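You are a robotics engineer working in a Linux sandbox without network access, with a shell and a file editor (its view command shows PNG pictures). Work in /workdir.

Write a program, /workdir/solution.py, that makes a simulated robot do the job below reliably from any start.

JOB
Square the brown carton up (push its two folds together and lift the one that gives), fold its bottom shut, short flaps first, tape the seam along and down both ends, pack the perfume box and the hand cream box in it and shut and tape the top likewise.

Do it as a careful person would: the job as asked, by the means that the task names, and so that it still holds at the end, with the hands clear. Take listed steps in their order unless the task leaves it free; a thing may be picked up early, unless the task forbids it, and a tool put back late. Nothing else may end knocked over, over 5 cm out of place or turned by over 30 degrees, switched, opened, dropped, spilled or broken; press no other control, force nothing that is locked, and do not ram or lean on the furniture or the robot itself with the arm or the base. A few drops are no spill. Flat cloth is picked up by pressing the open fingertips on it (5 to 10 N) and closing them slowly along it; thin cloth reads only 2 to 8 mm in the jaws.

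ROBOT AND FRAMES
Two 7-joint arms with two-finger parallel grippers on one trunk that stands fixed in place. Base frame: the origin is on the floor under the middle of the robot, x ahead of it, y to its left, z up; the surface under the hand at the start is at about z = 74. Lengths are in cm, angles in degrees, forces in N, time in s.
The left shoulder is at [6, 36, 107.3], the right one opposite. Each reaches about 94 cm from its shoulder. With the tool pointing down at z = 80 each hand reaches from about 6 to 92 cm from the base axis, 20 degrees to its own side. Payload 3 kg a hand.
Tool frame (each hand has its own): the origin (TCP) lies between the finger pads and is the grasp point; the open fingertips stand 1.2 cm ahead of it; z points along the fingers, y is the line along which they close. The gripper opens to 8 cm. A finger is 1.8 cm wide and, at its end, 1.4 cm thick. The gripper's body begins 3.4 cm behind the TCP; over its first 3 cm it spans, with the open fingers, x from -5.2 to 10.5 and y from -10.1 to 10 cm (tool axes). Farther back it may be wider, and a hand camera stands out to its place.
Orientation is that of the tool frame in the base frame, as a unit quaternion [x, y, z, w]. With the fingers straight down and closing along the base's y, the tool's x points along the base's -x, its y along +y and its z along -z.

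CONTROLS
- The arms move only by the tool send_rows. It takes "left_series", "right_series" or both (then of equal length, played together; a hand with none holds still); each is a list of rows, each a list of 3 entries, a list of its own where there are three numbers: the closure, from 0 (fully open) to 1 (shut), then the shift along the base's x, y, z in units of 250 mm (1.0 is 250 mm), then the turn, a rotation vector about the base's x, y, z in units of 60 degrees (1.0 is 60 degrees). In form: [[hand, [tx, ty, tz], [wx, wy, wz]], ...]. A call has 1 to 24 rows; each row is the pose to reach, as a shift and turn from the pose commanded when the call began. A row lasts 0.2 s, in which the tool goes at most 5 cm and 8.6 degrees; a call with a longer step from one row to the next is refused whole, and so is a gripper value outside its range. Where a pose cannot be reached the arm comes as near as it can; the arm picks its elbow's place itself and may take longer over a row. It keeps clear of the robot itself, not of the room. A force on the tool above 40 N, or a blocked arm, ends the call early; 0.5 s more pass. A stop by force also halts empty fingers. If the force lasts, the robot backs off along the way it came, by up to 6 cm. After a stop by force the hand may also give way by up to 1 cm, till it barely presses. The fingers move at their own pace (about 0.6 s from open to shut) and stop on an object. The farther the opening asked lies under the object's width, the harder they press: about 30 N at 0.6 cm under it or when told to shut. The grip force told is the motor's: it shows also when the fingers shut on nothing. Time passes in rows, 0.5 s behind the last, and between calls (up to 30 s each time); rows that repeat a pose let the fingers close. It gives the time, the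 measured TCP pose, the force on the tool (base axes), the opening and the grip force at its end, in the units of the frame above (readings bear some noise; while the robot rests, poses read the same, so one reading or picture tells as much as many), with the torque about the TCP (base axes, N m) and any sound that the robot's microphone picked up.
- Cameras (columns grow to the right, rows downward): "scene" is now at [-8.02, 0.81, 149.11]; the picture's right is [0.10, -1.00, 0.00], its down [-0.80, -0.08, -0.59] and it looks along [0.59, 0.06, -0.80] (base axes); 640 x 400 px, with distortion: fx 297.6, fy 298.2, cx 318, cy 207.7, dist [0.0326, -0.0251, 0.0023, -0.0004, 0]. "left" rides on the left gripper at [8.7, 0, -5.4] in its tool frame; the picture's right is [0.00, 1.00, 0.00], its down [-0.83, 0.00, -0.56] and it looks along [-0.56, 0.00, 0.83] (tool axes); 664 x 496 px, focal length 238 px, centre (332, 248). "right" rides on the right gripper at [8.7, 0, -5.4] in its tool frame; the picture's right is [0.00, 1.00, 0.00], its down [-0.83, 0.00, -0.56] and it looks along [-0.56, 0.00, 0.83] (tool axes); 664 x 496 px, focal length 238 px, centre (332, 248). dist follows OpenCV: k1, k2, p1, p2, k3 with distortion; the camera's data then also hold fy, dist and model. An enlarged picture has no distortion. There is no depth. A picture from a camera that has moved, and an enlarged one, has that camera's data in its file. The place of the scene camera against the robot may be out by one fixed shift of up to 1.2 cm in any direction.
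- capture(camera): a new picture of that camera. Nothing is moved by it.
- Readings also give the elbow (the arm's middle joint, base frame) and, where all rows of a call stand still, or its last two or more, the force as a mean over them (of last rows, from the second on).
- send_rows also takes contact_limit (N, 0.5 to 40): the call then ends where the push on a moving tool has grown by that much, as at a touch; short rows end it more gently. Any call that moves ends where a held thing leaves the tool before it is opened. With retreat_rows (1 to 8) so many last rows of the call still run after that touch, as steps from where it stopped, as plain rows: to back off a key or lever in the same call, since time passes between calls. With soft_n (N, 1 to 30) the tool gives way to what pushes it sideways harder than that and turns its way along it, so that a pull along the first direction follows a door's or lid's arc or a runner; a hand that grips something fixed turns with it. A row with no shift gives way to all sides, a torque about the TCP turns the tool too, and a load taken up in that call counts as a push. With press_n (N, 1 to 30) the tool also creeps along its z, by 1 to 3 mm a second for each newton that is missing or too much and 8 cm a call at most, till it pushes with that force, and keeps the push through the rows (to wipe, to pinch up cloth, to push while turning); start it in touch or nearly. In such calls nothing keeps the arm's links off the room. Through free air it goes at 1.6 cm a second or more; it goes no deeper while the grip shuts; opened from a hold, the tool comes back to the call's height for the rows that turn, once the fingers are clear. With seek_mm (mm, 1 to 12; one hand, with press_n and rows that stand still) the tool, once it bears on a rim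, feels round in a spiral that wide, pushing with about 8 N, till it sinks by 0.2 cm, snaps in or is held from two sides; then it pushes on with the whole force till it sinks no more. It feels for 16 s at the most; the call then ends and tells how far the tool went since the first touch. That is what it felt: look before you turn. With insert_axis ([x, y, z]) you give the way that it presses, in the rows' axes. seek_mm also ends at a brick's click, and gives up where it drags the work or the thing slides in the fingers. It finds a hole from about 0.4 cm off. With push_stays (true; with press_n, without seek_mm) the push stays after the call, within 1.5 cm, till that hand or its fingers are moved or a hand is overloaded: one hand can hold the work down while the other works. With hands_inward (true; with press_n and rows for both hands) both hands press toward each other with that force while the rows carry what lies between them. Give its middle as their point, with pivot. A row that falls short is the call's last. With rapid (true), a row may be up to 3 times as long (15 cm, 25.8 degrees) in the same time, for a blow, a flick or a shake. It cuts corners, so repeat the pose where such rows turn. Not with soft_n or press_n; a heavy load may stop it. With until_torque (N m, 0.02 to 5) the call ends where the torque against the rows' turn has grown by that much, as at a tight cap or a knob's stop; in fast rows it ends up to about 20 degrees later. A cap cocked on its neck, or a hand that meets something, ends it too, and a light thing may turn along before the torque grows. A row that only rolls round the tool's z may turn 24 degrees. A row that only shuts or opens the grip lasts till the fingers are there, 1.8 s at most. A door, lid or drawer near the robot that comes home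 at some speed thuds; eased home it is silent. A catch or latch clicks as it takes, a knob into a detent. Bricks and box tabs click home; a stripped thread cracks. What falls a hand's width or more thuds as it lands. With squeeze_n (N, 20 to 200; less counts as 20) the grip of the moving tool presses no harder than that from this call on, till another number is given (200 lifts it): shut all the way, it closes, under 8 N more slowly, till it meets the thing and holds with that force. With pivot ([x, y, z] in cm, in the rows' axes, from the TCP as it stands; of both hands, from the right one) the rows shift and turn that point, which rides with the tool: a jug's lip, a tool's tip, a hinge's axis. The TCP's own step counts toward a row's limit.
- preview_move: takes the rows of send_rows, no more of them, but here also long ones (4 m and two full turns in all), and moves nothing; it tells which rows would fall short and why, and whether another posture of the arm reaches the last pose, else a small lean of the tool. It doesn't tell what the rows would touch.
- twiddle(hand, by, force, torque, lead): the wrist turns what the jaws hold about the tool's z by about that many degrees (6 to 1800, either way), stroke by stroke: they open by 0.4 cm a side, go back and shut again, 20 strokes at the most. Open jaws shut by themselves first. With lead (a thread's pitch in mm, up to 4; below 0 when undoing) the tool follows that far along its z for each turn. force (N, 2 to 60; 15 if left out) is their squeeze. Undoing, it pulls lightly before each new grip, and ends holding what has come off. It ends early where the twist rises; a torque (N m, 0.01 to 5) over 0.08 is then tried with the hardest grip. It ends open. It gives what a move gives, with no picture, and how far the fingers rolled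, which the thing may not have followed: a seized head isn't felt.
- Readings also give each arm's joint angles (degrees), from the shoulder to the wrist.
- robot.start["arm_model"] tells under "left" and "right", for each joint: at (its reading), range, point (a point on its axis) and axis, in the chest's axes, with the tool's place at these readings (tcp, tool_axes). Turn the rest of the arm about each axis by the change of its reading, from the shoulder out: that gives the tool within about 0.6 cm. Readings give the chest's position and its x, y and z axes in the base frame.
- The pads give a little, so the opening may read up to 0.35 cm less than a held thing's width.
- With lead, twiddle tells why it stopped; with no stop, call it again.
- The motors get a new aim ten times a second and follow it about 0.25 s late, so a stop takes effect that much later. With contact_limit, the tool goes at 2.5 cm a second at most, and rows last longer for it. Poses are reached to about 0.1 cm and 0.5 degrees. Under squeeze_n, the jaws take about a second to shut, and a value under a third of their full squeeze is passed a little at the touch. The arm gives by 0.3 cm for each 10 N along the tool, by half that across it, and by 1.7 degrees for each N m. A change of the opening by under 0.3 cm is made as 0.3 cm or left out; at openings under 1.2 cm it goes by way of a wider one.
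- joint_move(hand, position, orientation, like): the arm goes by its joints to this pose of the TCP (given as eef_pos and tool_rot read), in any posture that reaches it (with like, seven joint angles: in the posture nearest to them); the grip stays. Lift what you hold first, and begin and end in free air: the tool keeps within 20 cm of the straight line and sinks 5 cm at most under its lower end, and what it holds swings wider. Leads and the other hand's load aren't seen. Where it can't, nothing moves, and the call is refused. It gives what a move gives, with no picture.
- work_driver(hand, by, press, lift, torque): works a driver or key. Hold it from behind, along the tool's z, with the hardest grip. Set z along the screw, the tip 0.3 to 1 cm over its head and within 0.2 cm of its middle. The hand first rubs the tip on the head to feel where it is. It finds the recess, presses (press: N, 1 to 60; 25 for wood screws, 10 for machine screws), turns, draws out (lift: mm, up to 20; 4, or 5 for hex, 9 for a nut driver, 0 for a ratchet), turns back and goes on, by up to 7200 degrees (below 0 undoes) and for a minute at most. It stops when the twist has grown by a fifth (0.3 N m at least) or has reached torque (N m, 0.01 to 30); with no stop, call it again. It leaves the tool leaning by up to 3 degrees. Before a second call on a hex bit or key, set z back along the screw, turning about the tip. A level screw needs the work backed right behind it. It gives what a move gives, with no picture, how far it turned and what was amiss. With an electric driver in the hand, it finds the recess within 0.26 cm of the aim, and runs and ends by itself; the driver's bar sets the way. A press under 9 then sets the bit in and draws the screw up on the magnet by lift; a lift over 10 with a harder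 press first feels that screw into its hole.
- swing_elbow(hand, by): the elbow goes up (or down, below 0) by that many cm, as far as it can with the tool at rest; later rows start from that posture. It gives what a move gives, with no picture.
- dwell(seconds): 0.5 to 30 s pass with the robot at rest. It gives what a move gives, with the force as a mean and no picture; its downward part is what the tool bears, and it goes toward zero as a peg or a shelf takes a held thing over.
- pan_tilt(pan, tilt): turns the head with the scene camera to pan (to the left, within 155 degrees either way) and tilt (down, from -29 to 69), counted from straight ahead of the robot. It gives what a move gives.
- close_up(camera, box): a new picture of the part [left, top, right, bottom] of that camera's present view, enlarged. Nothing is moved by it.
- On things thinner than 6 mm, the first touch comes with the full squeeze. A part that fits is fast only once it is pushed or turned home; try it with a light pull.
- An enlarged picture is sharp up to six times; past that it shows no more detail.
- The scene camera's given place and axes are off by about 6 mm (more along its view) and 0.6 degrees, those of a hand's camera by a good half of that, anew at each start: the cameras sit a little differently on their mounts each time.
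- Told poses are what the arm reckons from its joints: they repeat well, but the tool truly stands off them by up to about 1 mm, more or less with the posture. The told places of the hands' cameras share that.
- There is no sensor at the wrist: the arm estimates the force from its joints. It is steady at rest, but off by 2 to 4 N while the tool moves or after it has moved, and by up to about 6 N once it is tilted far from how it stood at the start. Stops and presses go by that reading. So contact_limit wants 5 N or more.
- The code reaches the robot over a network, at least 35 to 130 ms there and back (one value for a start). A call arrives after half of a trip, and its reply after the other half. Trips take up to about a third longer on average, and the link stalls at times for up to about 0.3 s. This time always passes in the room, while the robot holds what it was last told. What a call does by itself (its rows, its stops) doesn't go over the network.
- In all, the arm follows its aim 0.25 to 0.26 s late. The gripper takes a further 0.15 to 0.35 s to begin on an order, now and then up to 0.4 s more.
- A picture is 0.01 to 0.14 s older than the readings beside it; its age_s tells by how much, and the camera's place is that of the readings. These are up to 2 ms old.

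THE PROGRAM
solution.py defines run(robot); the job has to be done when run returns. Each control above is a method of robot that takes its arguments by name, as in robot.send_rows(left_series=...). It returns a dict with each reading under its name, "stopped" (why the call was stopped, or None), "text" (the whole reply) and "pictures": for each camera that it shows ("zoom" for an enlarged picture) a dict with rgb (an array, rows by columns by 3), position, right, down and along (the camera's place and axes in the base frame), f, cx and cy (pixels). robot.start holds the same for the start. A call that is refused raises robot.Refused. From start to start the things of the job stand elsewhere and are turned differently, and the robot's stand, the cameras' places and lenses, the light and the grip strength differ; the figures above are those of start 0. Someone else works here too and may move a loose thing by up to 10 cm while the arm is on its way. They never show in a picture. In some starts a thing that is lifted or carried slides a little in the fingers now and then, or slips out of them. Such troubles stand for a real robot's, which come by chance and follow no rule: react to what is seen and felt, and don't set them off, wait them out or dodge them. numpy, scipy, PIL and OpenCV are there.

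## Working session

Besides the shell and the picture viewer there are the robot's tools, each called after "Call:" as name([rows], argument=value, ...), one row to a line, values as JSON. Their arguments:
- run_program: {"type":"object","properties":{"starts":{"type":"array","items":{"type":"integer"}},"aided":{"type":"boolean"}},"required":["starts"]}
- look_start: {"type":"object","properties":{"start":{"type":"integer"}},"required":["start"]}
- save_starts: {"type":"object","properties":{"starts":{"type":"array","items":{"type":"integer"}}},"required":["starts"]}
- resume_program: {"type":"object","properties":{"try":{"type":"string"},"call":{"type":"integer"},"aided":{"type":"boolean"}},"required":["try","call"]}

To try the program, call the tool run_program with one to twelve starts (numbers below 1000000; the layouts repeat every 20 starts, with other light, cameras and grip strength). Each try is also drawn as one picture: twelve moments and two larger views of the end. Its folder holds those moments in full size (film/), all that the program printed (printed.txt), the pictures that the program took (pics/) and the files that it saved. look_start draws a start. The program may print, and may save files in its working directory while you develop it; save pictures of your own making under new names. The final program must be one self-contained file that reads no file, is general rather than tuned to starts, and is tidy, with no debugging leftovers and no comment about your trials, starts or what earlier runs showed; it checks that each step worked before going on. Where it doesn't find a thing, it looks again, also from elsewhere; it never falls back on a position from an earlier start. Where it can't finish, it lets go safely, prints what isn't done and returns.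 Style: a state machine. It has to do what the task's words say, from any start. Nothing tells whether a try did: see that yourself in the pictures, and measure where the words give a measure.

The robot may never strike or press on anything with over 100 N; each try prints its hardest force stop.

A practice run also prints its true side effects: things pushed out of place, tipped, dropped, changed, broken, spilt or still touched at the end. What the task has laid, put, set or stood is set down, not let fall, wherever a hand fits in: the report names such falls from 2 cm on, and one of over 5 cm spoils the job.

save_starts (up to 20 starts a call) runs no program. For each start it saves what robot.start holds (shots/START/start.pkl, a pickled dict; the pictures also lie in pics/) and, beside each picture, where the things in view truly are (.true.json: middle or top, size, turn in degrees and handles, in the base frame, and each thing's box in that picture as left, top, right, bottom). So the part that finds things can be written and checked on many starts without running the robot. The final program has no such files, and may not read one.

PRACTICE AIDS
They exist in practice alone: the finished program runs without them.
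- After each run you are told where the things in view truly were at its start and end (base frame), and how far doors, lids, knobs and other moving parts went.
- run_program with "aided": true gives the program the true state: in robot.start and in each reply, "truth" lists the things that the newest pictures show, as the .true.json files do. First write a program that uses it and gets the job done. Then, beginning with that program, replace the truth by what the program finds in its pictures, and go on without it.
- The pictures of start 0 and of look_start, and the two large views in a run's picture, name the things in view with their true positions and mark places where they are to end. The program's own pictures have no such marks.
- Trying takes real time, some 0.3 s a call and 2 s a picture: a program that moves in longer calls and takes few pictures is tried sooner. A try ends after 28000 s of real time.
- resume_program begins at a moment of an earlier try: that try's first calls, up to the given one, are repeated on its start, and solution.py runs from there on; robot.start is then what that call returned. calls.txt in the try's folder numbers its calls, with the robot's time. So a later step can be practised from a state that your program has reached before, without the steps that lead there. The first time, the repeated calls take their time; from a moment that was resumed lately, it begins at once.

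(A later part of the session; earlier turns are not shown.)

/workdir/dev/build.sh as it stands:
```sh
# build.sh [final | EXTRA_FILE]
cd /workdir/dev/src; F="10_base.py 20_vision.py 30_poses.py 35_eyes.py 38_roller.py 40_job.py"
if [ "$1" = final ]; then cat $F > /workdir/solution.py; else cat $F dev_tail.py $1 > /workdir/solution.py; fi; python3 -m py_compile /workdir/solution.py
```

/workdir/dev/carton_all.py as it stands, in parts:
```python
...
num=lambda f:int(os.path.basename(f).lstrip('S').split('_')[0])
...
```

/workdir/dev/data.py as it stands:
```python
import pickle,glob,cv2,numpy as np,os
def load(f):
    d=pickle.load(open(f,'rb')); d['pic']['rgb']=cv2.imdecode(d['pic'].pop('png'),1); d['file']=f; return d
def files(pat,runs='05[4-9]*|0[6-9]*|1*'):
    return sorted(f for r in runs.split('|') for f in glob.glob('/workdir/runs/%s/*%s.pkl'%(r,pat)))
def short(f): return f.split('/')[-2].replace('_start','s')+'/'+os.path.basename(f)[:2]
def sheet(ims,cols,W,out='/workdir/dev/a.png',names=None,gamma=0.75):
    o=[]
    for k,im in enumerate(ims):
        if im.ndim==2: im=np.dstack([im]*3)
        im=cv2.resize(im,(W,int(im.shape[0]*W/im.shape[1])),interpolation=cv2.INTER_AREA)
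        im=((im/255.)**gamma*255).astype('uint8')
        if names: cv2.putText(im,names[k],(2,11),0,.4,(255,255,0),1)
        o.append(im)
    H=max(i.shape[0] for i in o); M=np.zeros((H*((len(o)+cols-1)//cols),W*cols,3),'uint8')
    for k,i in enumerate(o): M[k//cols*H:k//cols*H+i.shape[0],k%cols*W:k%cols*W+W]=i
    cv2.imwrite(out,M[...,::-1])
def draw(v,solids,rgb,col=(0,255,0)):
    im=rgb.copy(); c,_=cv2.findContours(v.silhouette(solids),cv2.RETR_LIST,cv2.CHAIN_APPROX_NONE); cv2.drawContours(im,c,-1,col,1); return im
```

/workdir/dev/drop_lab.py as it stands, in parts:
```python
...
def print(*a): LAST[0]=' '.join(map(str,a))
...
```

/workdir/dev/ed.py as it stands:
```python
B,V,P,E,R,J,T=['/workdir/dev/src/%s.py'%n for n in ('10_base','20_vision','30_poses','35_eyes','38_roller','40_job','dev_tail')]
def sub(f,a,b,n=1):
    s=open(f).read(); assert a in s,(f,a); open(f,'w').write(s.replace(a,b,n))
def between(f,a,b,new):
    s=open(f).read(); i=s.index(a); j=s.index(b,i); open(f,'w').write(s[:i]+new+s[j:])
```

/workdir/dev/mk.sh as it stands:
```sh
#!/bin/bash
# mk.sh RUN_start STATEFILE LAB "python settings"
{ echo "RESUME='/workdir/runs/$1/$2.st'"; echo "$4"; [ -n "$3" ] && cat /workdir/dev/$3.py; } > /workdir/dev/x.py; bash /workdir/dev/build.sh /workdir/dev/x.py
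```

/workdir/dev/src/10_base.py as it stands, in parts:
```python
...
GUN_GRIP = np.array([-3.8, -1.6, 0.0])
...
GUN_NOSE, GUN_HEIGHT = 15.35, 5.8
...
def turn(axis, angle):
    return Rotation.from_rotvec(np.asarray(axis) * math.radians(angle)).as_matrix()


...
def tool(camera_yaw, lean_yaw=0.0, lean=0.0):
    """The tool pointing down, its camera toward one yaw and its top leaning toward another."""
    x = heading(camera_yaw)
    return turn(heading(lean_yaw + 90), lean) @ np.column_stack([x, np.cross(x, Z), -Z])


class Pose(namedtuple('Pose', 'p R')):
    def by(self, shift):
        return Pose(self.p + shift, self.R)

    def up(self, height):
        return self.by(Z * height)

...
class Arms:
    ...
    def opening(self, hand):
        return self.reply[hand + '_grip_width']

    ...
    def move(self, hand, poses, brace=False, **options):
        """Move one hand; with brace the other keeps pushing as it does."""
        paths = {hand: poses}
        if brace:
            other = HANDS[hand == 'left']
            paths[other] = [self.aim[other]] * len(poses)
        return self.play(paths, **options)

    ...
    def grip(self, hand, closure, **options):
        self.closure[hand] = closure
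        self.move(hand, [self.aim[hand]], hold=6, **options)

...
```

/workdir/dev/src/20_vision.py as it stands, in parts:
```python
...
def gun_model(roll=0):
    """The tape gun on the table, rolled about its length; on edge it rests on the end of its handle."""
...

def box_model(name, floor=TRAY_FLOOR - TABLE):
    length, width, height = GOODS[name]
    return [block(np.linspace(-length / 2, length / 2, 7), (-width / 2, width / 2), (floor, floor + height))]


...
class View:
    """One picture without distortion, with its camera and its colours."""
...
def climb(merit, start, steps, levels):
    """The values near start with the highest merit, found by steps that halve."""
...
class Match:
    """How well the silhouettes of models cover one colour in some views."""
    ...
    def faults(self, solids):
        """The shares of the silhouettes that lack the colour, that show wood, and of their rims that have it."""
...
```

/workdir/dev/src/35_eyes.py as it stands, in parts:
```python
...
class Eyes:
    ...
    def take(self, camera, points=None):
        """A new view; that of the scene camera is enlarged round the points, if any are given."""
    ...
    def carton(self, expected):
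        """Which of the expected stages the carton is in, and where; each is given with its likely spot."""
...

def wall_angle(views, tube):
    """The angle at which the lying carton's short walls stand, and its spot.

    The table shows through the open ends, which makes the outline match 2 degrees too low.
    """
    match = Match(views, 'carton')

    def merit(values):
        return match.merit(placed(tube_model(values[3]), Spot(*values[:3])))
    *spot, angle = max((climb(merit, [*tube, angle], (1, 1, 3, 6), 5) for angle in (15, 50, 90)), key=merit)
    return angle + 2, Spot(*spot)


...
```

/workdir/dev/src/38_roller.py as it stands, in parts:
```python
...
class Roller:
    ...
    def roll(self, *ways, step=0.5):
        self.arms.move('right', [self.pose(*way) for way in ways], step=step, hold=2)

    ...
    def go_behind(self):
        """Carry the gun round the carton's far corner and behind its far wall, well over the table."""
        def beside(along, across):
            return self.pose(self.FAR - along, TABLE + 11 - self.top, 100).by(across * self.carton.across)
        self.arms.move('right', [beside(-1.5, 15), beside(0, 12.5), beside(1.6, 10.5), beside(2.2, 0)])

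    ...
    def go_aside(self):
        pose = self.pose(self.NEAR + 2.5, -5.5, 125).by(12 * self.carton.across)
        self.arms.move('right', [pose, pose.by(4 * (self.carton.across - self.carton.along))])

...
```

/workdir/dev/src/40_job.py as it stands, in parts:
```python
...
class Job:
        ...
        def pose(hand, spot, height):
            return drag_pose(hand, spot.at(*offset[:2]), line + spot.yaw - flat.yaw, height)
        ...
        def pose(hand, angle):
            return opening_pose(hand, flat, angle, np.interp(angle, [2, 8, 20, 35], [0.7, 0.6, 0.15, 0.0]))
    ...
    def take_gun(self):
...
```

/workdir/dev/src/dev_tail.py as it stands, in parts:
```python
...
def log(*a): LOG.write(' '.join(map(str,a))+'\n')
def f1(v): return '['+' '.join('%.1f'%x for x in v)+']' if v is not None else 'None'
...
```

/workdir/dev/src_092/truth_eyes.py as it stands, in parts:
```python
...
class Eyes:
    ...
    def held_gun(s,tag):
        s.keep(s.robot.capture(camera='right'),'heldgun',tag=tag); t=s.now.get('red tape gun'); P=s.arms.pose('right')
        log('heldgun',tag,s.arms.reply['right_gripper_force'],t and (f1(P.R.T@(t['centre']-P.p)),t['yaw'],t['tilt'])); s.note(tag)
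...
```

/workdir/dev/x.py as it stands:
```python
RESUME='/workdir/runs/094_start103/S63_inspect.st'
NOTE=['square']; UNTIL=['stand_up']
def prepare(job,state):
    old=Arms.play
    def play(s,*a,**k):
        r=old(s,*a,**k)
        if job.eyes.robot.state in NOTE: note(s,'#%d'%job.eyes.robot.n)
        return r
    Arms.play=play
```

View /workdir/dev/a.png

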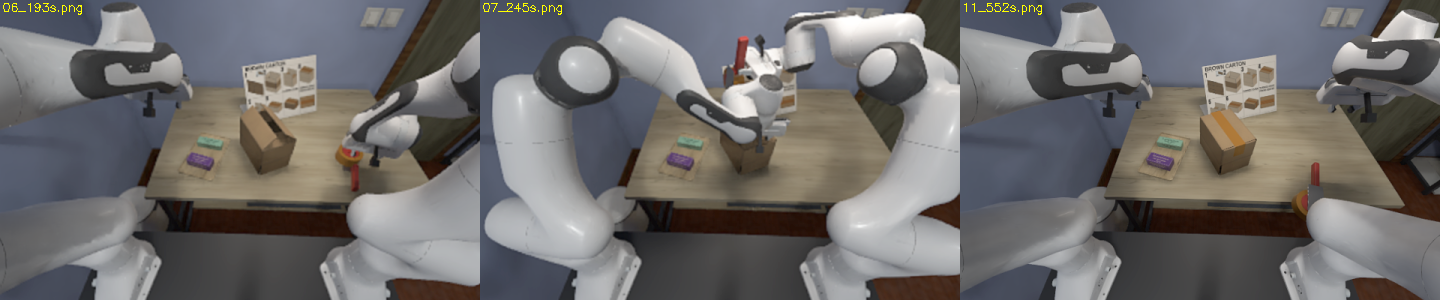

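```bash
cd /workdir && awk '/STATE.*take_gun/{c++} c==1' runs/094_start105/log.txt | cut -c1-170 | head -32; grep "survey edge" runs/094_start105/log.txt | cut -c1-60; grep -h "survey edge" runs/09[2-4]*/log.txt | sed -E 's/.*edge ([0-9.]+) .* gun (\[[^]]*\]).*/\1 \2/' | sort -u | tr '\n' ';'
```

```text
STATE #88 t=181 take_gun elbows 0 0
    gun 0 [49.7 -49.5 343.5] TRUE [49.8, -49.7, 76.9] yaw -18.0 tilt 0 h [[40.4, -48.5, 76.9]] (7.0s)
    from_hands gun [49.9 -49.4 343.5] guess [49.7 -49.5 343.5] err(al -0.01 ac 0.30 yaw 1.5) (0.1s)
STATE #96 t=205 tape elbows 31 -49
    roll [-13.9 -6.3 90.0] lag -0.12 dz 0.01 F[-2.1 1.6 -4.6] w2.20 g24 slide 0.00 0 (0.0s)
    touch False right z 93.64 w2.20 (0.0s)
    roll [-13.6 -8.1 90.0] lag -0.05 dz 0.06 F[-1.5 0.6 -4.9] w2.20 g24 slide 0.00 0 (0.0s)
    roll [-11.0 -8.1 86.0] lag -0.65 dz 0.05 F[2.8 3.0 -3.8] w2.25 g24 slide 0.00 0 (0.0s)
    roll [-9.1 -1.8 86.0] lag -0.59 dz 0.01 F[2.2 3.2 -5.5] w2.46 g24 slide 0.00 1 (0.0s)
    roll [-9.4 2.8 98.0] lag -0.05 dz -0.01 F[-0.9 0.5 -3.3] w2.20 g24 slide 0.00 0 (0.0s)
    touch True right z 111.02 w2.20 (0.0s)
    roll [-5.0 1.1 98.0] lag -0.04 dz 0.14 F[-0.6 1.3 4.5] w2.20 g24 slide 0.21 2 (0.0s)
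    roll [9.0 0.9 130.0] lag -0.18 dz 0.10 F[0.7 0.9 2.3] w2.20 g24 slide 0.21 0 (0.0s)
    roll [14.1 -1.7 158.0] lag 0.13 dz -0.11 F[-0.2 0.2 -2.9] w2.20 g24 slide 0.21 0 (0.0s)
    roll [13.1 -1.7 158.0] lag 0.11 dz -0.09 F[-1.5 0.4 -2.4] w2.20 g24 slide 0.21 0 (0.0s)
    roll [12.8 -1.7 158.0] lag 0.07 dz -0.11 F[-3.3 0.0 -3.6] w2.20 g24 slide 0.21 0 (0.0s)
    roll [12.6 -1.7 158.0] lag 0.25 dz -0.06 F[-4.9 -0.9 -2.4] w2.20 g24 slide 0.21 1 (0.0s)
    roll [12.3 -1.7 158.0] lag 0.41 dz -0.12 F[-10.4 -3.9 -0.9] w2.21 g23 slide 0.21 1 (0.0s)
    roll [12.0 -5.5 158.0] lag 0.45 dz -0.06 F[-9.7 -2.2 -1.0] w2.24 g24 slide 0.21 1 (0.0s)
    roll [11.6 -5.5 146.0] lag 0.39 dz -0.14 F[-4.2 -0.3 -4.6] w2.30 g24 slide 0.21 0 (0.0s)
    roll [11.5 -5.5 139.0] lag 0.35 dz -0.09 F[-5.4 -0.3 -4.1] w2.32 g24 slide 0.21 0 (0.0s)
   #126 send_rows ['heard: snap'] None
    roll [11.4 -5.5 134.0] lag 0.41 dz -0.10 F[-6.0 -2.2 -3.3] w2.32 g24 slide 0.21 0 (0.0s)
    roll [15.1 -5.5 125.0] lag 0.19 dz -0.09 F[-0.8 1.0 -4.3] w2.32 g24 slide 0.21 0 (0.0s)
   #128 send_rows ['heard: thud'] None
STATE #128 t=298 return_gun elbows 31 -44
    touch True right z 77.56 w2.19 (0.0s)
    MARGIN #136 False 0.57 0.55 0.03 slack 1.7
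   TROUBLE l [51.7 12.8 99.5] e[-0.1 0.2 -1.0] F[0.7 -1.1 -0.3] w7.96 g0 J[-19,-1,46,131,1,49,26] | r [45.5 -49.9 86.5] e[-0.0 -0.0 -0.1] F[-0.1 -0.2 -1.3] w6.38 g0 J[-28
time: 317.9
left_eef_pos: [51.69, 12.77, 99.52]
left_tool_rot: [0.0, 1.0, 0.0, 0.004]
    survey edge 30.8 leaflet [82.8 -20.2 19.0] goods ['[47.5
24.0 [47.8 -47.1 0.0];24.1 [45.8 -54.6 343.5];24.1 [45.8 -54.6 344.2];24.1 [47.7 -47.2 -0.5];29.1 [51.0 -51.5 -3.5];29.2 [50.6 -52.8 347.5];29.5 [52.8 -47.2 16.5];29.8 [52.2 -55.5 18.5];30.2 [49.7 -47.1 0.5];30.8 [49.8 -49.6 343.2];34.9 [54.2 -50.3 349.2];40.4 [62.7 -42.0 360.5];40.6 [62.6 -54.6 17.5];40.9 [60.9 -45.6 -4.2];41.2 [60.8 -45.6 -4.5];48.4 [72.7 -50.2 -12.8];
```

```bash
cd /workdir
cat > dev/held_lab.py <<'E'
def prepare(job,state):
    arms=job.arms; job.take_gun(); r=job.roller; px=job.eyes.robot; k=[0]
    def shot(tag):
        px.state='held'; job.eyes.take('right'); pickle.dump((tag,tuple(arms.pose('right'))),open('pose%d.dat'%px.n,'wb')); t=px.T.get('red tape gun'); log(tag,px.n,f1(arms.pose('right').p),arms.opening('right'),t and (t['centre'],t['handles']))
    def loosen():
        arms.grip('right',1-2.75/8); arms.grip('right',1.0,squeeze_n=200)
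    shot('raised'); r.go_behind(); shot('behind'); r.roll((r.FAR-1,-8.1,90)); shot('far'); r.roll((r.FAR-1,7,94),(0,7,108)); shot('seam')
    r.roll((r.NEAR+2.5,7,125),(r.NEAR+2.5,-5.5,125),step=2); shot('near'); r.go_aside(); shot('aside')
    p=r.pose(r.NEAR-4,-13,100).by(22*job.carton.across); arms.move('right',[p.up(6),p]); loosen(); shot('slid3'); arms.move('right',[p.up(6)]); shot('slid3 lifted'); loosen(); shot('slid9')
    arms.move('right',[p.up(6).by(7*job.carton.across).up(-1)]); shot('dragged');arms.move('right',[p.up(3).by(12*job.carton.across)]); shot('dragged more'); arms.move('right',[p.up(12).by(12*job.carton.across)]); shot('hanging')
    raise SystemExit
E
bash dev/mk.sh 094_start105 S88_take_gun held_lab ""
```

```text
(no output)
```

Call:
resume_program(try="094_start105", call=88, aided=true)

```text
start 105: the program crashed; ended at 250 s after 35 calls; force stops 0; side effects: none; picture: runs/097_start105/film.png
truly, at the start (base frame, cm): brown carton middle [53.6, -10.5, 74.2], turned -55.0 degrees; perfume box middle [47.8, 19.4, 76.4], turned -108.0 degrees; brown carton inside top [50.1, -13.0, 81.8], turned -55.0 degrees; hand cream box middle [59.4, 16.3, 76.2], turned -103.0 degrees; brown carton back bottom flap middle [55.1, -27.8, 75.1], turned to 0.0 degrees (shut 90.0, open 0.0); brown carton back wall middle [62.2, -22.8, 75.1], turned to 178.0 degrees (shut 90.0, open 0.0); brown carton back top flap middle [69.3, -17.9, 75.1], turned to 0.0 degrees (shut 90.0, open 0.0); brown carton front bottom flap middle [46.5, -15.5, 74.2], turned to 0.0 degrees (shut 90.0, open 0.0); wooden tray middle [53.6, 17.8, 74.6], turned -15.0 degrees; brown carton left bottom flap middle [44.8, -12.4, 74.8], turned to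 0.0 degrees (shut 90.0, open 0.0); brown carton left wall middle [51.6, -7.7, 74.8], turned to 2.0 degrees (shut 90.0, open 0.0); brown carton front top flap middle [60.7, -5.6, 74.2], turned to 0.0 degrees (shut 90.0, open 0.0); red tape gun middle [49.8, -49.7, 76.9], turned -18.0 degrees; brown carton left top flap middle [58.3, -2.9, 74.8], turned to 0.0 degrees (shut 90.0, open 0.0); carton leaflet middle [91.5, -20.3, 87.3], turned -70.0 degrees
truly, at the end (base frame, cm): brown carton middle [52.4, -3.1, 86.4], turned -155.0 degrees; perfume box middle [47.8, 19.4, 76.4], turned -108.0 degrees; brown carton inside top [55.6, -10.1, 90.6], turned -155.0 degrees; hand cream box middle [59.4, 16.3, 76.2], turned -103.0 degrees; red tape gun middle [79.5, -34.2, 81.9], turned -167.0 degrees; brown carton back bottom flap middle [57.5, -14.4, 93.6], turned to 50.5 degrees (shut 90.0, open 0.0); brown carton back wall middle [58.8, -17.1, 86.4], turned to 90.5 degrees (shut 90.0, open 0.0); brown carton front bottom flap middle [53.6, -5.8, 93.6], turned to 50.4 degrees (shut 90.0, open 0.0); wooden tray middle [53.6, 17.8, 74.6], turned -15.0 degrees; brown carton right bottom flap middle [48.9, -13.2, 90.5], turned to 95.2 degrees (shut 90.0, open 0.0); brown carton right wall middle [45.4, -14.8, 86.4], turned to 89.5 degrees (shut 90.0, open 0.0); brown carton back top flap middle [58.7, -17.0, 77.8], turned to 0.8 degrees (shut 90.0, open 0.0); brown carton left bottom flap middle [62.3, -7.0, 90.7], turned to 92.6 degrees (shut 90.0, open 0.0); brown carton front top flap middle [52.4, -3.1, 77.8], turned to 0.7 degrees (shut 90.0, open 0.0); brown carton left wall middle [65.7, -5.4, 86.4], turned to 89.5 degrees (shut 90.0, open 0.0)
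truly, parts that move: brown carton back bottom flap turns from 90 (shut) to 0 (open) degrees: 0 at the start, 0 to 90.6 on the way, 50.5 at the end; brown carton back wall turns from 90 (shut) to 0 (open) degrees: 178 at the start, 45 to 178 on the way, 90.5 at the end; brown carton back top flap turns from 90 (shut) to 0 (open) degrees: 0 at the start, 0 to 0.8 on the way, 0.8 at the end; brown carton front bottom flap turns from 90 (shut) to 0 (open) degrees: 0 at the start, 0 to 90.5 on the way, 50.4 at the end; brown carton left bottom flap turns from 90 (shut) to 0 (open) degrees: 0 at the start, 0 to 154.4 on the way, 92.6 at the end; brown carton left wall turns from 90 (shut) to 0 (open) degrees: 2 at the start, 2 to 135 on the way, 89.5 at the end; brown carton front top flap turns from 90 (shut) to 0 (open) degrees: 0 at the start, 0 to 0.8 on the way, 0.7 at the end; brown carton left top flap turns from 90 (shut) to 0 (open) degrees: 0 at the start, 0 to 0 on the way, 0 at the end
Traceback (most recent call last):
  File "solution.py", line 1774, in run
    if 'prepare' in G: state=prepare(job,state) or state
                             ~~~~~~~^^^^^^^^^^^
  File "solution.py", line 1800, in prepare
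    arms.move('right',[p.up(6).by(7*job.carton.across).up(-1)]); shot('dragged');arms.move('right',[p.up(3).by(12*job.carton.across)]); shot('dragged more'); arms.move('right',[p.up(12).by(12*job.carton.across)]); shot('hanging')
                                                                                                                                                              ~~~~~~~~~^^^^^^^^^^^^^^^^^^^^^^^^^^^^^^^^^^^^^^^^^^^^^
  File "solution.py", line 260, in move
    return self.play(paths, **options)
           ~~~~~~~~~^^^^^^^^^^^^^^^^^^
  File "solution.py", line 221, in play
    if self.send({hand: poses[:24] for hand, poses in rows.items()}, options):
       ~~~~~~~~~^^^^^^^^^^^^^^^^^^^^^^^^^^^^^^^^^^^^^^^^^^^^^^^^^^^^^^^^^^^^^
  File "solution.py", line 243, in send
    raise (Jolt if 'passed its limit' in stopped else Trouble)(stopped)
<run_path>.Trouble: stopped in row 2 (right hand): the held thing left the tool; the commanded pose is now the measured one
```

```bash
cd /workdir && grep -v "roll\|FORCE" runs/097_start105/log.txt | cut -c1-160; python3 - <<'E'
exec(open('dev/ed.py').read())
sub(V,"def box_model(",'''def held_gun(pose, slide, pivot):
    """The gun in the hand; it has slid out along its handle, and its nose has sagged by pivot."""
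    R = pose.R @ tool(180).T @ turn(Y, pivot)
    return [(points - GUN_GRIP + [slide, 0, -GUN_HEIGHT / 2]) @ R.T + pose.p for points in gun_model()]


def box_model(''')
sub(E,"def wall_angle(",'''def gun_in_hand(view, pose):
    """How far the gun has slid and sagged in the fingers, as the hand's own camera sees it."""
    match = Match([view], 'gun')

    def merit(values):
        return match.merit(held_gun(pose, *values))
    return climb(merit, max(itertools.product(range(12), range(-30, 61, 6)), key=merit), (0.5, 3), 3)


def wall_angle(''')
E
cat > dev/t12.py <<'E'
exec(open('/workdir/dev/carton_all.py').read())
ims=[];names=[]
rd='/workdir/runs/'+sys.argv[1]; tint=pickle.load(open(sorted(glob.glob('/workdir/runs/'+sys.argv[2]+'/S*.st'))[0],'rb'))['eyes'][0]['right']
for f in sorted(glob.glob(rd+'/*_held_right.pkl'),key=num):
    h=load(f); tag,pose=pickle.load(open(rd+'/pose%d.dat'%num(f),'rb')); pose=Pose(*pose); v=View(h['pic'],tint); s,d=gun_in_hand(v,pose); t=h['truth'].get('red tape gun'); tr=''
    if t:
        c=tool(180)@pose.R.T@(np.array(t['centre'])-pose.p)+[0,GUN_GRIP[1],0]; tr='true slide %.1f pivot %.0f'%(math.hypot(c[0],c[2])+GUN_GRIP[0],-math.degrees(math.atan2(c[2],c[0])))
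    print(tag,'%.1f %.0f'%(s,d),tr,np.round(Match([v],'gun').faults(held_gun(pose,s,d)),2)); ims.append(draw(v,held_gun(pose,s,d),h['pic']['rgb'])); names.append(tag)
sheet(ims,6,250,names=names)
E
python3 dev/t12.py 097_start105 094_start105
```

```text
    gun 0 [49.7 -49.6 343.0] TRUE [49.8, -49.7, 76.9] yaw -18.0 tilt 0 h [[40.4, -48.5, 76.9]] (6.1s)
    from_hands gun [49.9 -49.5 343.2] guess [49.7 -49.6 343.0] err(al -0.01 ac 0.24 yaw 1.2) (0.1s)
raised 97 [45.8 -49.9 96.6] 2.2 ([47.5, -50.5, 92.9], [[45.8, -49.0, 102.1]])
behind 99 [69.2 -3.4 103.2] 2.2 ([71.3, -2.3, 99.8], [[68.4, -3.7, 108.8]])
far 101 [71.0 -2.5 101.1] 2.2 ([72.6, -1.8, 97.3], [[71.1, -2.6, 106.7]])
seam 105 [53.5 -10.7 116.4] 2.2 ([56.1, -9.5, 113.4], [[52.0, -11.4, 121.7]])
near 107 [35.2 -19.3 102.5] 2.2 ([38.4, -17.7, 100.4], [[32.3, -20.6, 107.1]])
aside 109 [45.6 -32.1 102.5] 2.2 ([48.8, -30.5, 100.4], [[42.7, -33.4, 107.1]])
slid3 113 [57.4 -33.2 96.6] 2.92 ([57.6, -32.7, 88.3], [[57.4, -32.8, 97.8]])
slid3 lifted 115 [57.4 -33.2 102.5] 2.2 ([60.0, -31.6, 94.4], [[57.1, -33.0, 103.3]])
slid9 118 [57.4 -33.2 102.7] 2.81 ([57.2, -32.9, 88.6], [[56.7, -33.1, 98.1]])
dragged 120 [60.3 -39.4 102.0] 2.95 ([59.1, -39.4, 88.1], [[59.3, -39.4, 97.6]])
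dragged more 122 [62.5 -43.8 100.2] 3.38 ([59.4, -43.8, 86.9], [[61.0, -43.7, 96.3]])
   #123 send_rows [] stopped in row 2 (right hand): the held thing left the tool; the commanded pose is now the measured one
raised 0.0 6 true slide -0.0 pivot 0 [0.32 0.05 0.06]
behind 0.0 6 true slide -0.0 pivot 1 [0.29 0.05 0.05]
far 0.1 6 true slide 0.0 pivot 0 [0.27 0.02 0.06]
seam -0.6 7 true slide -0.0 pivot 0 [0.27 0.02 0.06]
near -0.5 6 true slide -0.0 pivot 1 [0.28 0.02 0.07]
aside -0.4 5 true slide -0.1 pivot 1 [0.31 0.02 0.06]
slid3 2.1 64 true slide 4.4 pivot 2 [0.37 0.02 0.5 ]
slid3 lifted 4.8 -39 true slide 4.7 pivot 2 [0.32 0.01 0.43]
slid9 9.9 -20 true slide 10.1 pivot 2 [0.45 0.04 0.27]
dragged 9.9 -20 true slide 9.8 pivot 2 [0.39 0.04 0.22]
dragged more 10.0 41 true slide 9.0 pivot 6 [0.3  0.07 0.27]
```

View /workdir/dev/a.png

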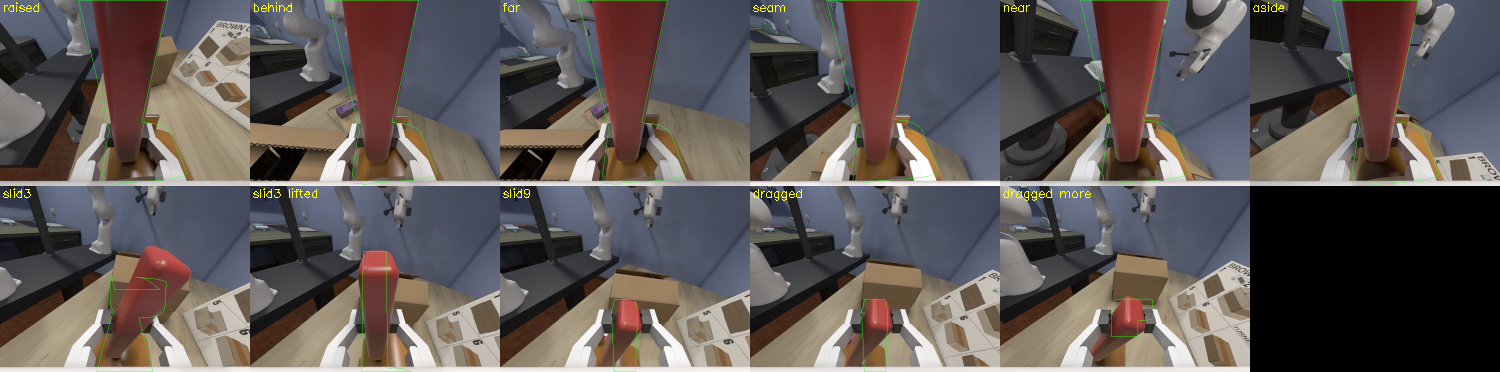

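```bash
cd /workdir; wc -l dev/src/*.py; cat dev/src/10_base.py
```

```text
  298 dev/src/10_base.py
  254 dev/src/20_vision.py
  322 dev/src/30_poses.py
  169 dev/src/35_eyes.py
  107 dev/src/38_roller.py
  557 dev/src/40_job.py
   96 dev/src/dev_tail.py
   65 dev/src/truth_eyes.py
 1868 total
"""Erect the brown carton, tape its bottom, pack two boxes and tape its top.

Lengths are in cm and angles in degrees, all in the base frame. The job runs as a
state machine (class Job); every state looks at its result before the next begins.
"""
import itertools
import math
import re
from collections import Counter, namedtuple
from contextlib import suppress

import cv2
import numpy as np
from scipy.ndimage import minimum_filter
from scipy.spatial.transform import Rotation
from scipy.stats import theilslopes

X, Y, Z = np.eye(3)
HANDS = ('left', 'right')
SIDE = {'left': -1, 'right': 1}
SHOULDER = {'left': np.array([6.0, 36.0, 107.3]), 'right': np.array([6.0, -36.0, 107.3])}
TABLE = 74.0

# The carton. Its creases lie on the inner faces of the card.
LENGTH, WIDTH, CARD, FLAP = 22.0, 15.0, 0.36, 7.55
LONG_WALL, SHORT_WALL = 9.6, 8.8
HALF_LENGTH, HALF_WIDTH = LENGTH / 2 + CARD, WIDTH / 2 + CARD
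OPEN_END = LONG_WALL / 2 + FLAP     # from the middle of the walls to the flaps' free edges
SHUT_END = LONG_WALL / 2 + 0.2      # ... and to the outside of shut flaps
FLAT_HALF = (LENGTH + WIDTH) / 2
MIDDLE_HEIGHT = {'bottom up': OPEN_END, 'upright': SHUT_END}

# How the carton stands, and how far the short and the long flaps of its upper end lean inward.
# While it is flat or lying, short is the angle of its short walls.
Stage = namedtuple('Stage', 'stance short long')
FLAT = Stage('flat', 2, 0)
FOLDED, CREASED, SPREAD = 92, 50, -50

# The goods, in the order in which they are stacked, and the tray under them.
GOODS = {'perfume box': (11.5, 5.0, 3.8), 'hand cream box': (12.5, 4.2, 3.4)}
TRAY_SIZE, TRAY_FLOOR = (27.0, 17.0, 1.2), TABLE + 0.5

# The tape gun in its own frame: x toward the nose, z along the roll's axle.
GUN_ROLL, GUN_ROLL_RADIUS = np.array([3.6, 0.8, 0.0]), 5.45
GUN_ROLLER, GUN_ROLLER_RADIUS = np.array([14.15, -5.05, 0.0]), 1.2
GUN_GRIP = np.array([-3.8, -1.6, 0.0])
GUN_HANDLE, GUN_HANDLE_X = 2.25, (-15.3, -2.5)
GUN_PLATE = [(-4.0, 2.5), (5.0, 2.8), (14.8, -4.0), (14.0, -6.0), (-4.0, -2.8)]
GUN_TAPE = [[(8.2, 3.7), (13.2, -4.3)], [(15.0, -4.2), (13.0, -2.4)]]
GUN_NOSE, GUN_HEIGHT = 15.35, 5.8

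TIP, PAD = 1.1, 0.85                # the fingertip's edges lie at tool z = TIP, x = +-PAD
WRIST = 20.7                        # ... and the wrist joint this far behind the TCP


class Trouble(Exception):
    """A step did not go as planned."""


class Jolt(Trouble):
    """A move was stopped by the force on a hand."""


# ---------------------------------------------------------------- geometry

def heading(yaw):
    return np.array([math.cos(math.radians(yaw)), math.sin(math.radians(yaw)), 0.0])


def yaw_of(vector):
    return math.degrees(math.atan2(vector[1], vector[0]))


def wrap(angle, period=360.0):
    return (angle + period / 2) % period - period / 2


def turn(axis, angle):
    return Rotation.from_rotvec(np.asarray(axis) * math.radians(angle)).as_matrix()


def rotation_vector(R):
    return np.degrees(Rotation.from_matrix(R).as_rotvec())


def tool(camera_yaw, lean_yaw=0.0, lean=0.0):
    """The tool pointing down, its camera toward one yaw and its top leaning toward another."""
    x = heading(camera_yaw)
    return turn(heading(lean_yaw + 90), lean) @ np.column_stack([x, np.cross(x, Z), -Z])


class Pose(namedtuple('Pose', 'p R')):
    def by(self, shift):
        return Pose(self.p + shift, self.R)

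    def up(self, height):
        return self.by(Z * height)

    def at_height(self, z):
        return self.up(z - self.p[2])


class Spot(namedtuple('Spot', 'x y yaw')):
    """A place and a direction on the table."""

    @property
    def along(self):
        return heading(self.yaw)

    @property
    def across(self):
        return heading(self.yaw + 90)

    def at(self, along=0.0, across=0.0, z=TABLE):
        return np.array([self.x, self.y, z]) + self.along * along + self.across * across

    def moved(self, along=0.0, across=0.0, yaw=0.0):
        return Spot(*self.at(along, across)[:2], self.yaw + yaw)

    def toward(self, other, share):
        return Spot(*(np.array(self) + (np.array(other) - np.array(self)) * share))

    def facing(self, yaw, period=180.0):
        """The same thing, described by its direction nearest to this yaw."""
        return Spot(self.x, self.y, yaw + wrap(self.yaw - yaw, period))

    def distance(self, other):
        return math.hypot(self.x - other.x, self.y - other.y)

    def near(self, other, distance, angle):
        return self.distance(other) <= distance and abs(wrap(self.yaw - other.yaw)) <= angle


# ---------------------------------------------------------------- arms

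def in_reach(hand, pose):
    """Whether the wrist stays within the length of the arm from the shoulder."""
    arm = pose.p - WRIST * pose.R[:, 2] - SHOULDER[hand]
    along = arm @ pose.R[:, 2]
    return math.hypot(along, math.sqrt(arm @ arm - along ** 2) - 8.8) < 70


class Leg:
    """The straight way between two poses; a wide swivel goes the way round that the wrist allows."""

    MIDDLE_YAW = {'left': 110, 'right': 230}

    def __init__(self, hand, start, end):
        first, last = (wrap(yaw_of(pose.R[:, 0]) - self.MIDDLE_YAW[hand]) for pose in (start, end))
        pointing_down = max(start.R[2, 2], end.R[2, 2]) < -0.7
        self.start, self.shift = start, end.p - start.p
        self.swivel = last - first if pointing_down and abs(last - first) > 120 else 0.0
        self.spin = rotation_vector(turn(Z, -self.swivel) @ end.R @ start.R.T)

    def rows_needed(self, step):
        return max(1, math.ceil(np.linalg.norm(self.shift) / step - 1e-6),
                   math.ceil((abs(self.swivel) + np.linalg.norm(self.spin)) / 8 - 1e-6))

    def pose(self, share):
        return Pose(self.start.p + self.shift * share,
                    turn(Z, self.swivel * share) @ turn(self.spin, share) @ self.start.R)


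class Arms:
    """Turns lists of poses into calls of the robot and keeps track of what it was told."""

    PARK = {'left': Pose(np.array([45.0, 26.0, 110.0]), tool(180, 180, 10)),
            'right': Pose(np.array([45.0, -44.0, 110.0]), tool(180, 180, 10))}
    PARK_JOINTS = {'left': [2.6, -33.1, 11.4, 145.7, 6.7, 66.9, 9.6],
                   'right': [-8.3, -33.4, -3.8, 146.5, -2.2, 66.8, -10.5]}
    CLEAR_HEIGHT = 107.0

    def __init__(self, robot):
        self.robot = robot
        self.reply = robot.start
        self.aim = {hand: self.pose(hand) for hand in HANDS}
        self.closure = {hand: min(1.0, max(0.0, 1 - self.opening(hand) / 8)) for hand in HANDS}
        self.sounds = ''

    def pose(self, hand):
        return Pose(np.array(self.reply[hand + '_eef_pos'], float),
                    Rotation.from_quat(self.reply[hand + '_tool_rot']).as_matrix())

    def opening(self, hand):
        return self.reply[hand + '_grip_width']

    def holds(self, hand):
        return self.closure[hand] == 1 and 1.5 < self.opening(hand) < 6

    def sync(self, *hands):
        for hand in hands or HANDS:
            self.aim[hand] = self.pose(hand)

    def call(self, control, **arguments):
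        try:
            self.reply = getattr(self.robot, control)(**arguments)
        except self.robot.Refused as refusal:
            raise Trouble('%s was refused: %s' % (control, refusal))
        self.sounds += ' '.join(line for line in self.reply['text'].split('\n') if 'heard' in line)
        return self.reply['stopped']

    def heard(self, sound):
        """Whether this sound came since the last time of asking."""
        sounds, self.sounds = self.sounds, ''
        return sound in sounds

    def play(self, paths, step=4.5, hold=0, jolts=0, **options):
        """Move the hands together through their lists of poses; True if a touch ended the move.

        So many jolts are forgiven: the move goes on from the row in which it was stopped.
        """
        rows = {hand: [self.aim[hand]] for hand in paths}
        for poses in zip(*paths.values()):
            legs = {hand: Leg(hand, rows[hand][-1], pose) for hand, pose in zip(paths, poses)}
            count = max(leg.rows_needed(step) for leg in legs.values())
            for hand, leg in legs.items():
                rows[hand] += [leg.pose(k / count) for k in range(1, count + 1)]
        rows = {hand: poses[1:] + poses[-1:] * hold for hand, poses in rows.items()}
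        while any(rows.values()):
            try:
                if self.send({hand: poses[:24] for hand, poses in rows.items()}, options):
                    return True
                played = 24
            except Jolt as jolt:
                row = re.search(r'row (\d+)', str(jolt))
                if not (jolts and row):
                    raise
                jolts, played = jolts - 1, int(row[1]) - 1
            rows = {hand: poses[played:] for hand, poses in rows.items()}
        return False

    def send(self, rows, options):
        series = {hand + '_series': [[float(self.closure[hand]), ((p - self.aim[hand].p) / 25).tolist(),
                                      (rotation_vector(R @ self.aim[hand].R.T) / 60).tolist()]
                                     for p, R in poses] for hand, poses in rows.items()}
        stopped = self.call('send_rows', **series, **options)
        for hand in set(HANDS) - set(rows):
            self.sync(hand)
        if stopped:
            self.sync(*rows)
            if 'as much as was asked' in stopped:
                return True
            raise (Jolt if 'passed its limit' in stopped else Trouble)(stopped)
        for hand, poses in rows.items():
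            self.aim[hand], pose = poses[-1], self.pose(hand)
            if 'press_n' in options:
                self.sync(hand)
            elif (np.linalg.norm(pose.p - poses[-1].p) > 1.6
                  or np.linalg.norm(rotation_vector(pose.R @ poses[-1].R.T)) > 5):
                self.sync(*rows)
                raise Trouble('the %s hand did not reach its pose' % hand)
        return False

    def move(self, hand, poses, brace=False, **options):
        """Move one hand; with brace the other keeps pushing as it does."""
        paths = {hand: poses}
        if brace:
            other = HANDS[hand == 'left']
            paths[other] = [self.aim[other]] * len(poses)
        return self.play(paths, **options)

    def both(self, pose_of, ways, **options):
        """Move both hands through pose_of(hand, *way) for each way."""
        return self.play({hand: [pose_of(hand, *way) for way in ways] for hand in HANDS}, **options)

    def grip(self, hand, closure, **options):
        self.closure[hand] = closure
        self.move(hand, [self.aim[hand]], hold=6, **options)

    def touch(self, hand, direction, reach, step=0.06):
        """Feel slowly along a direction; True if something was met. The first stop may be the force reading's whim."""
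        goal = self.aim[hand].by(direction * reach)
        return all(self.move(hand, [goal], step=step, contact_limit=5) for _ in range(2))

    def ease(self, hand, poses):
        """Go slowly through poses near things, where nothing should be met."""
        if self.move(hand, poses, step=0.5, hold=1, contact_limit=12):
            raise Trouble('the %s hand met something on its way' % hand)

    def park(self, *hands):
        """Lift the hands clear and bring the arms to their resting posture, out of the scene's view."""
        hands = hands or HANDS
        paths = {}
        for hand in hands:
            lifted, goal = self.aim[hand].at_height(max(self.aim[hand].p[2], self.CLEAR_HEIGHT)), self.PARK[hand].p
            paths[hand] = [lifted, lifted.by(0.2 * (goal - lifted.p))]
        with suppress(Trouble):
            self.play(paths)
        for hand in hands:
            if self.aim[hand].p[2] < TABLE + 13:
                raise Trouble('the %s hand could not be lifted clear' % hand)
            self.swing(hand, self.PARK[hand], self.PARK_JOINTS[hand])

    def swing(self, hand, pose, joints):
        """Go through free air to a pose, in the posture nearest to these joint angles."""
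        self.call('joint_move', hand=hand, position=pose.p.tolist(), like=joints,
                  orientation=Rotation.from_matrix(pose.R).as_quat().tolist())
        self.sync(hand)
```

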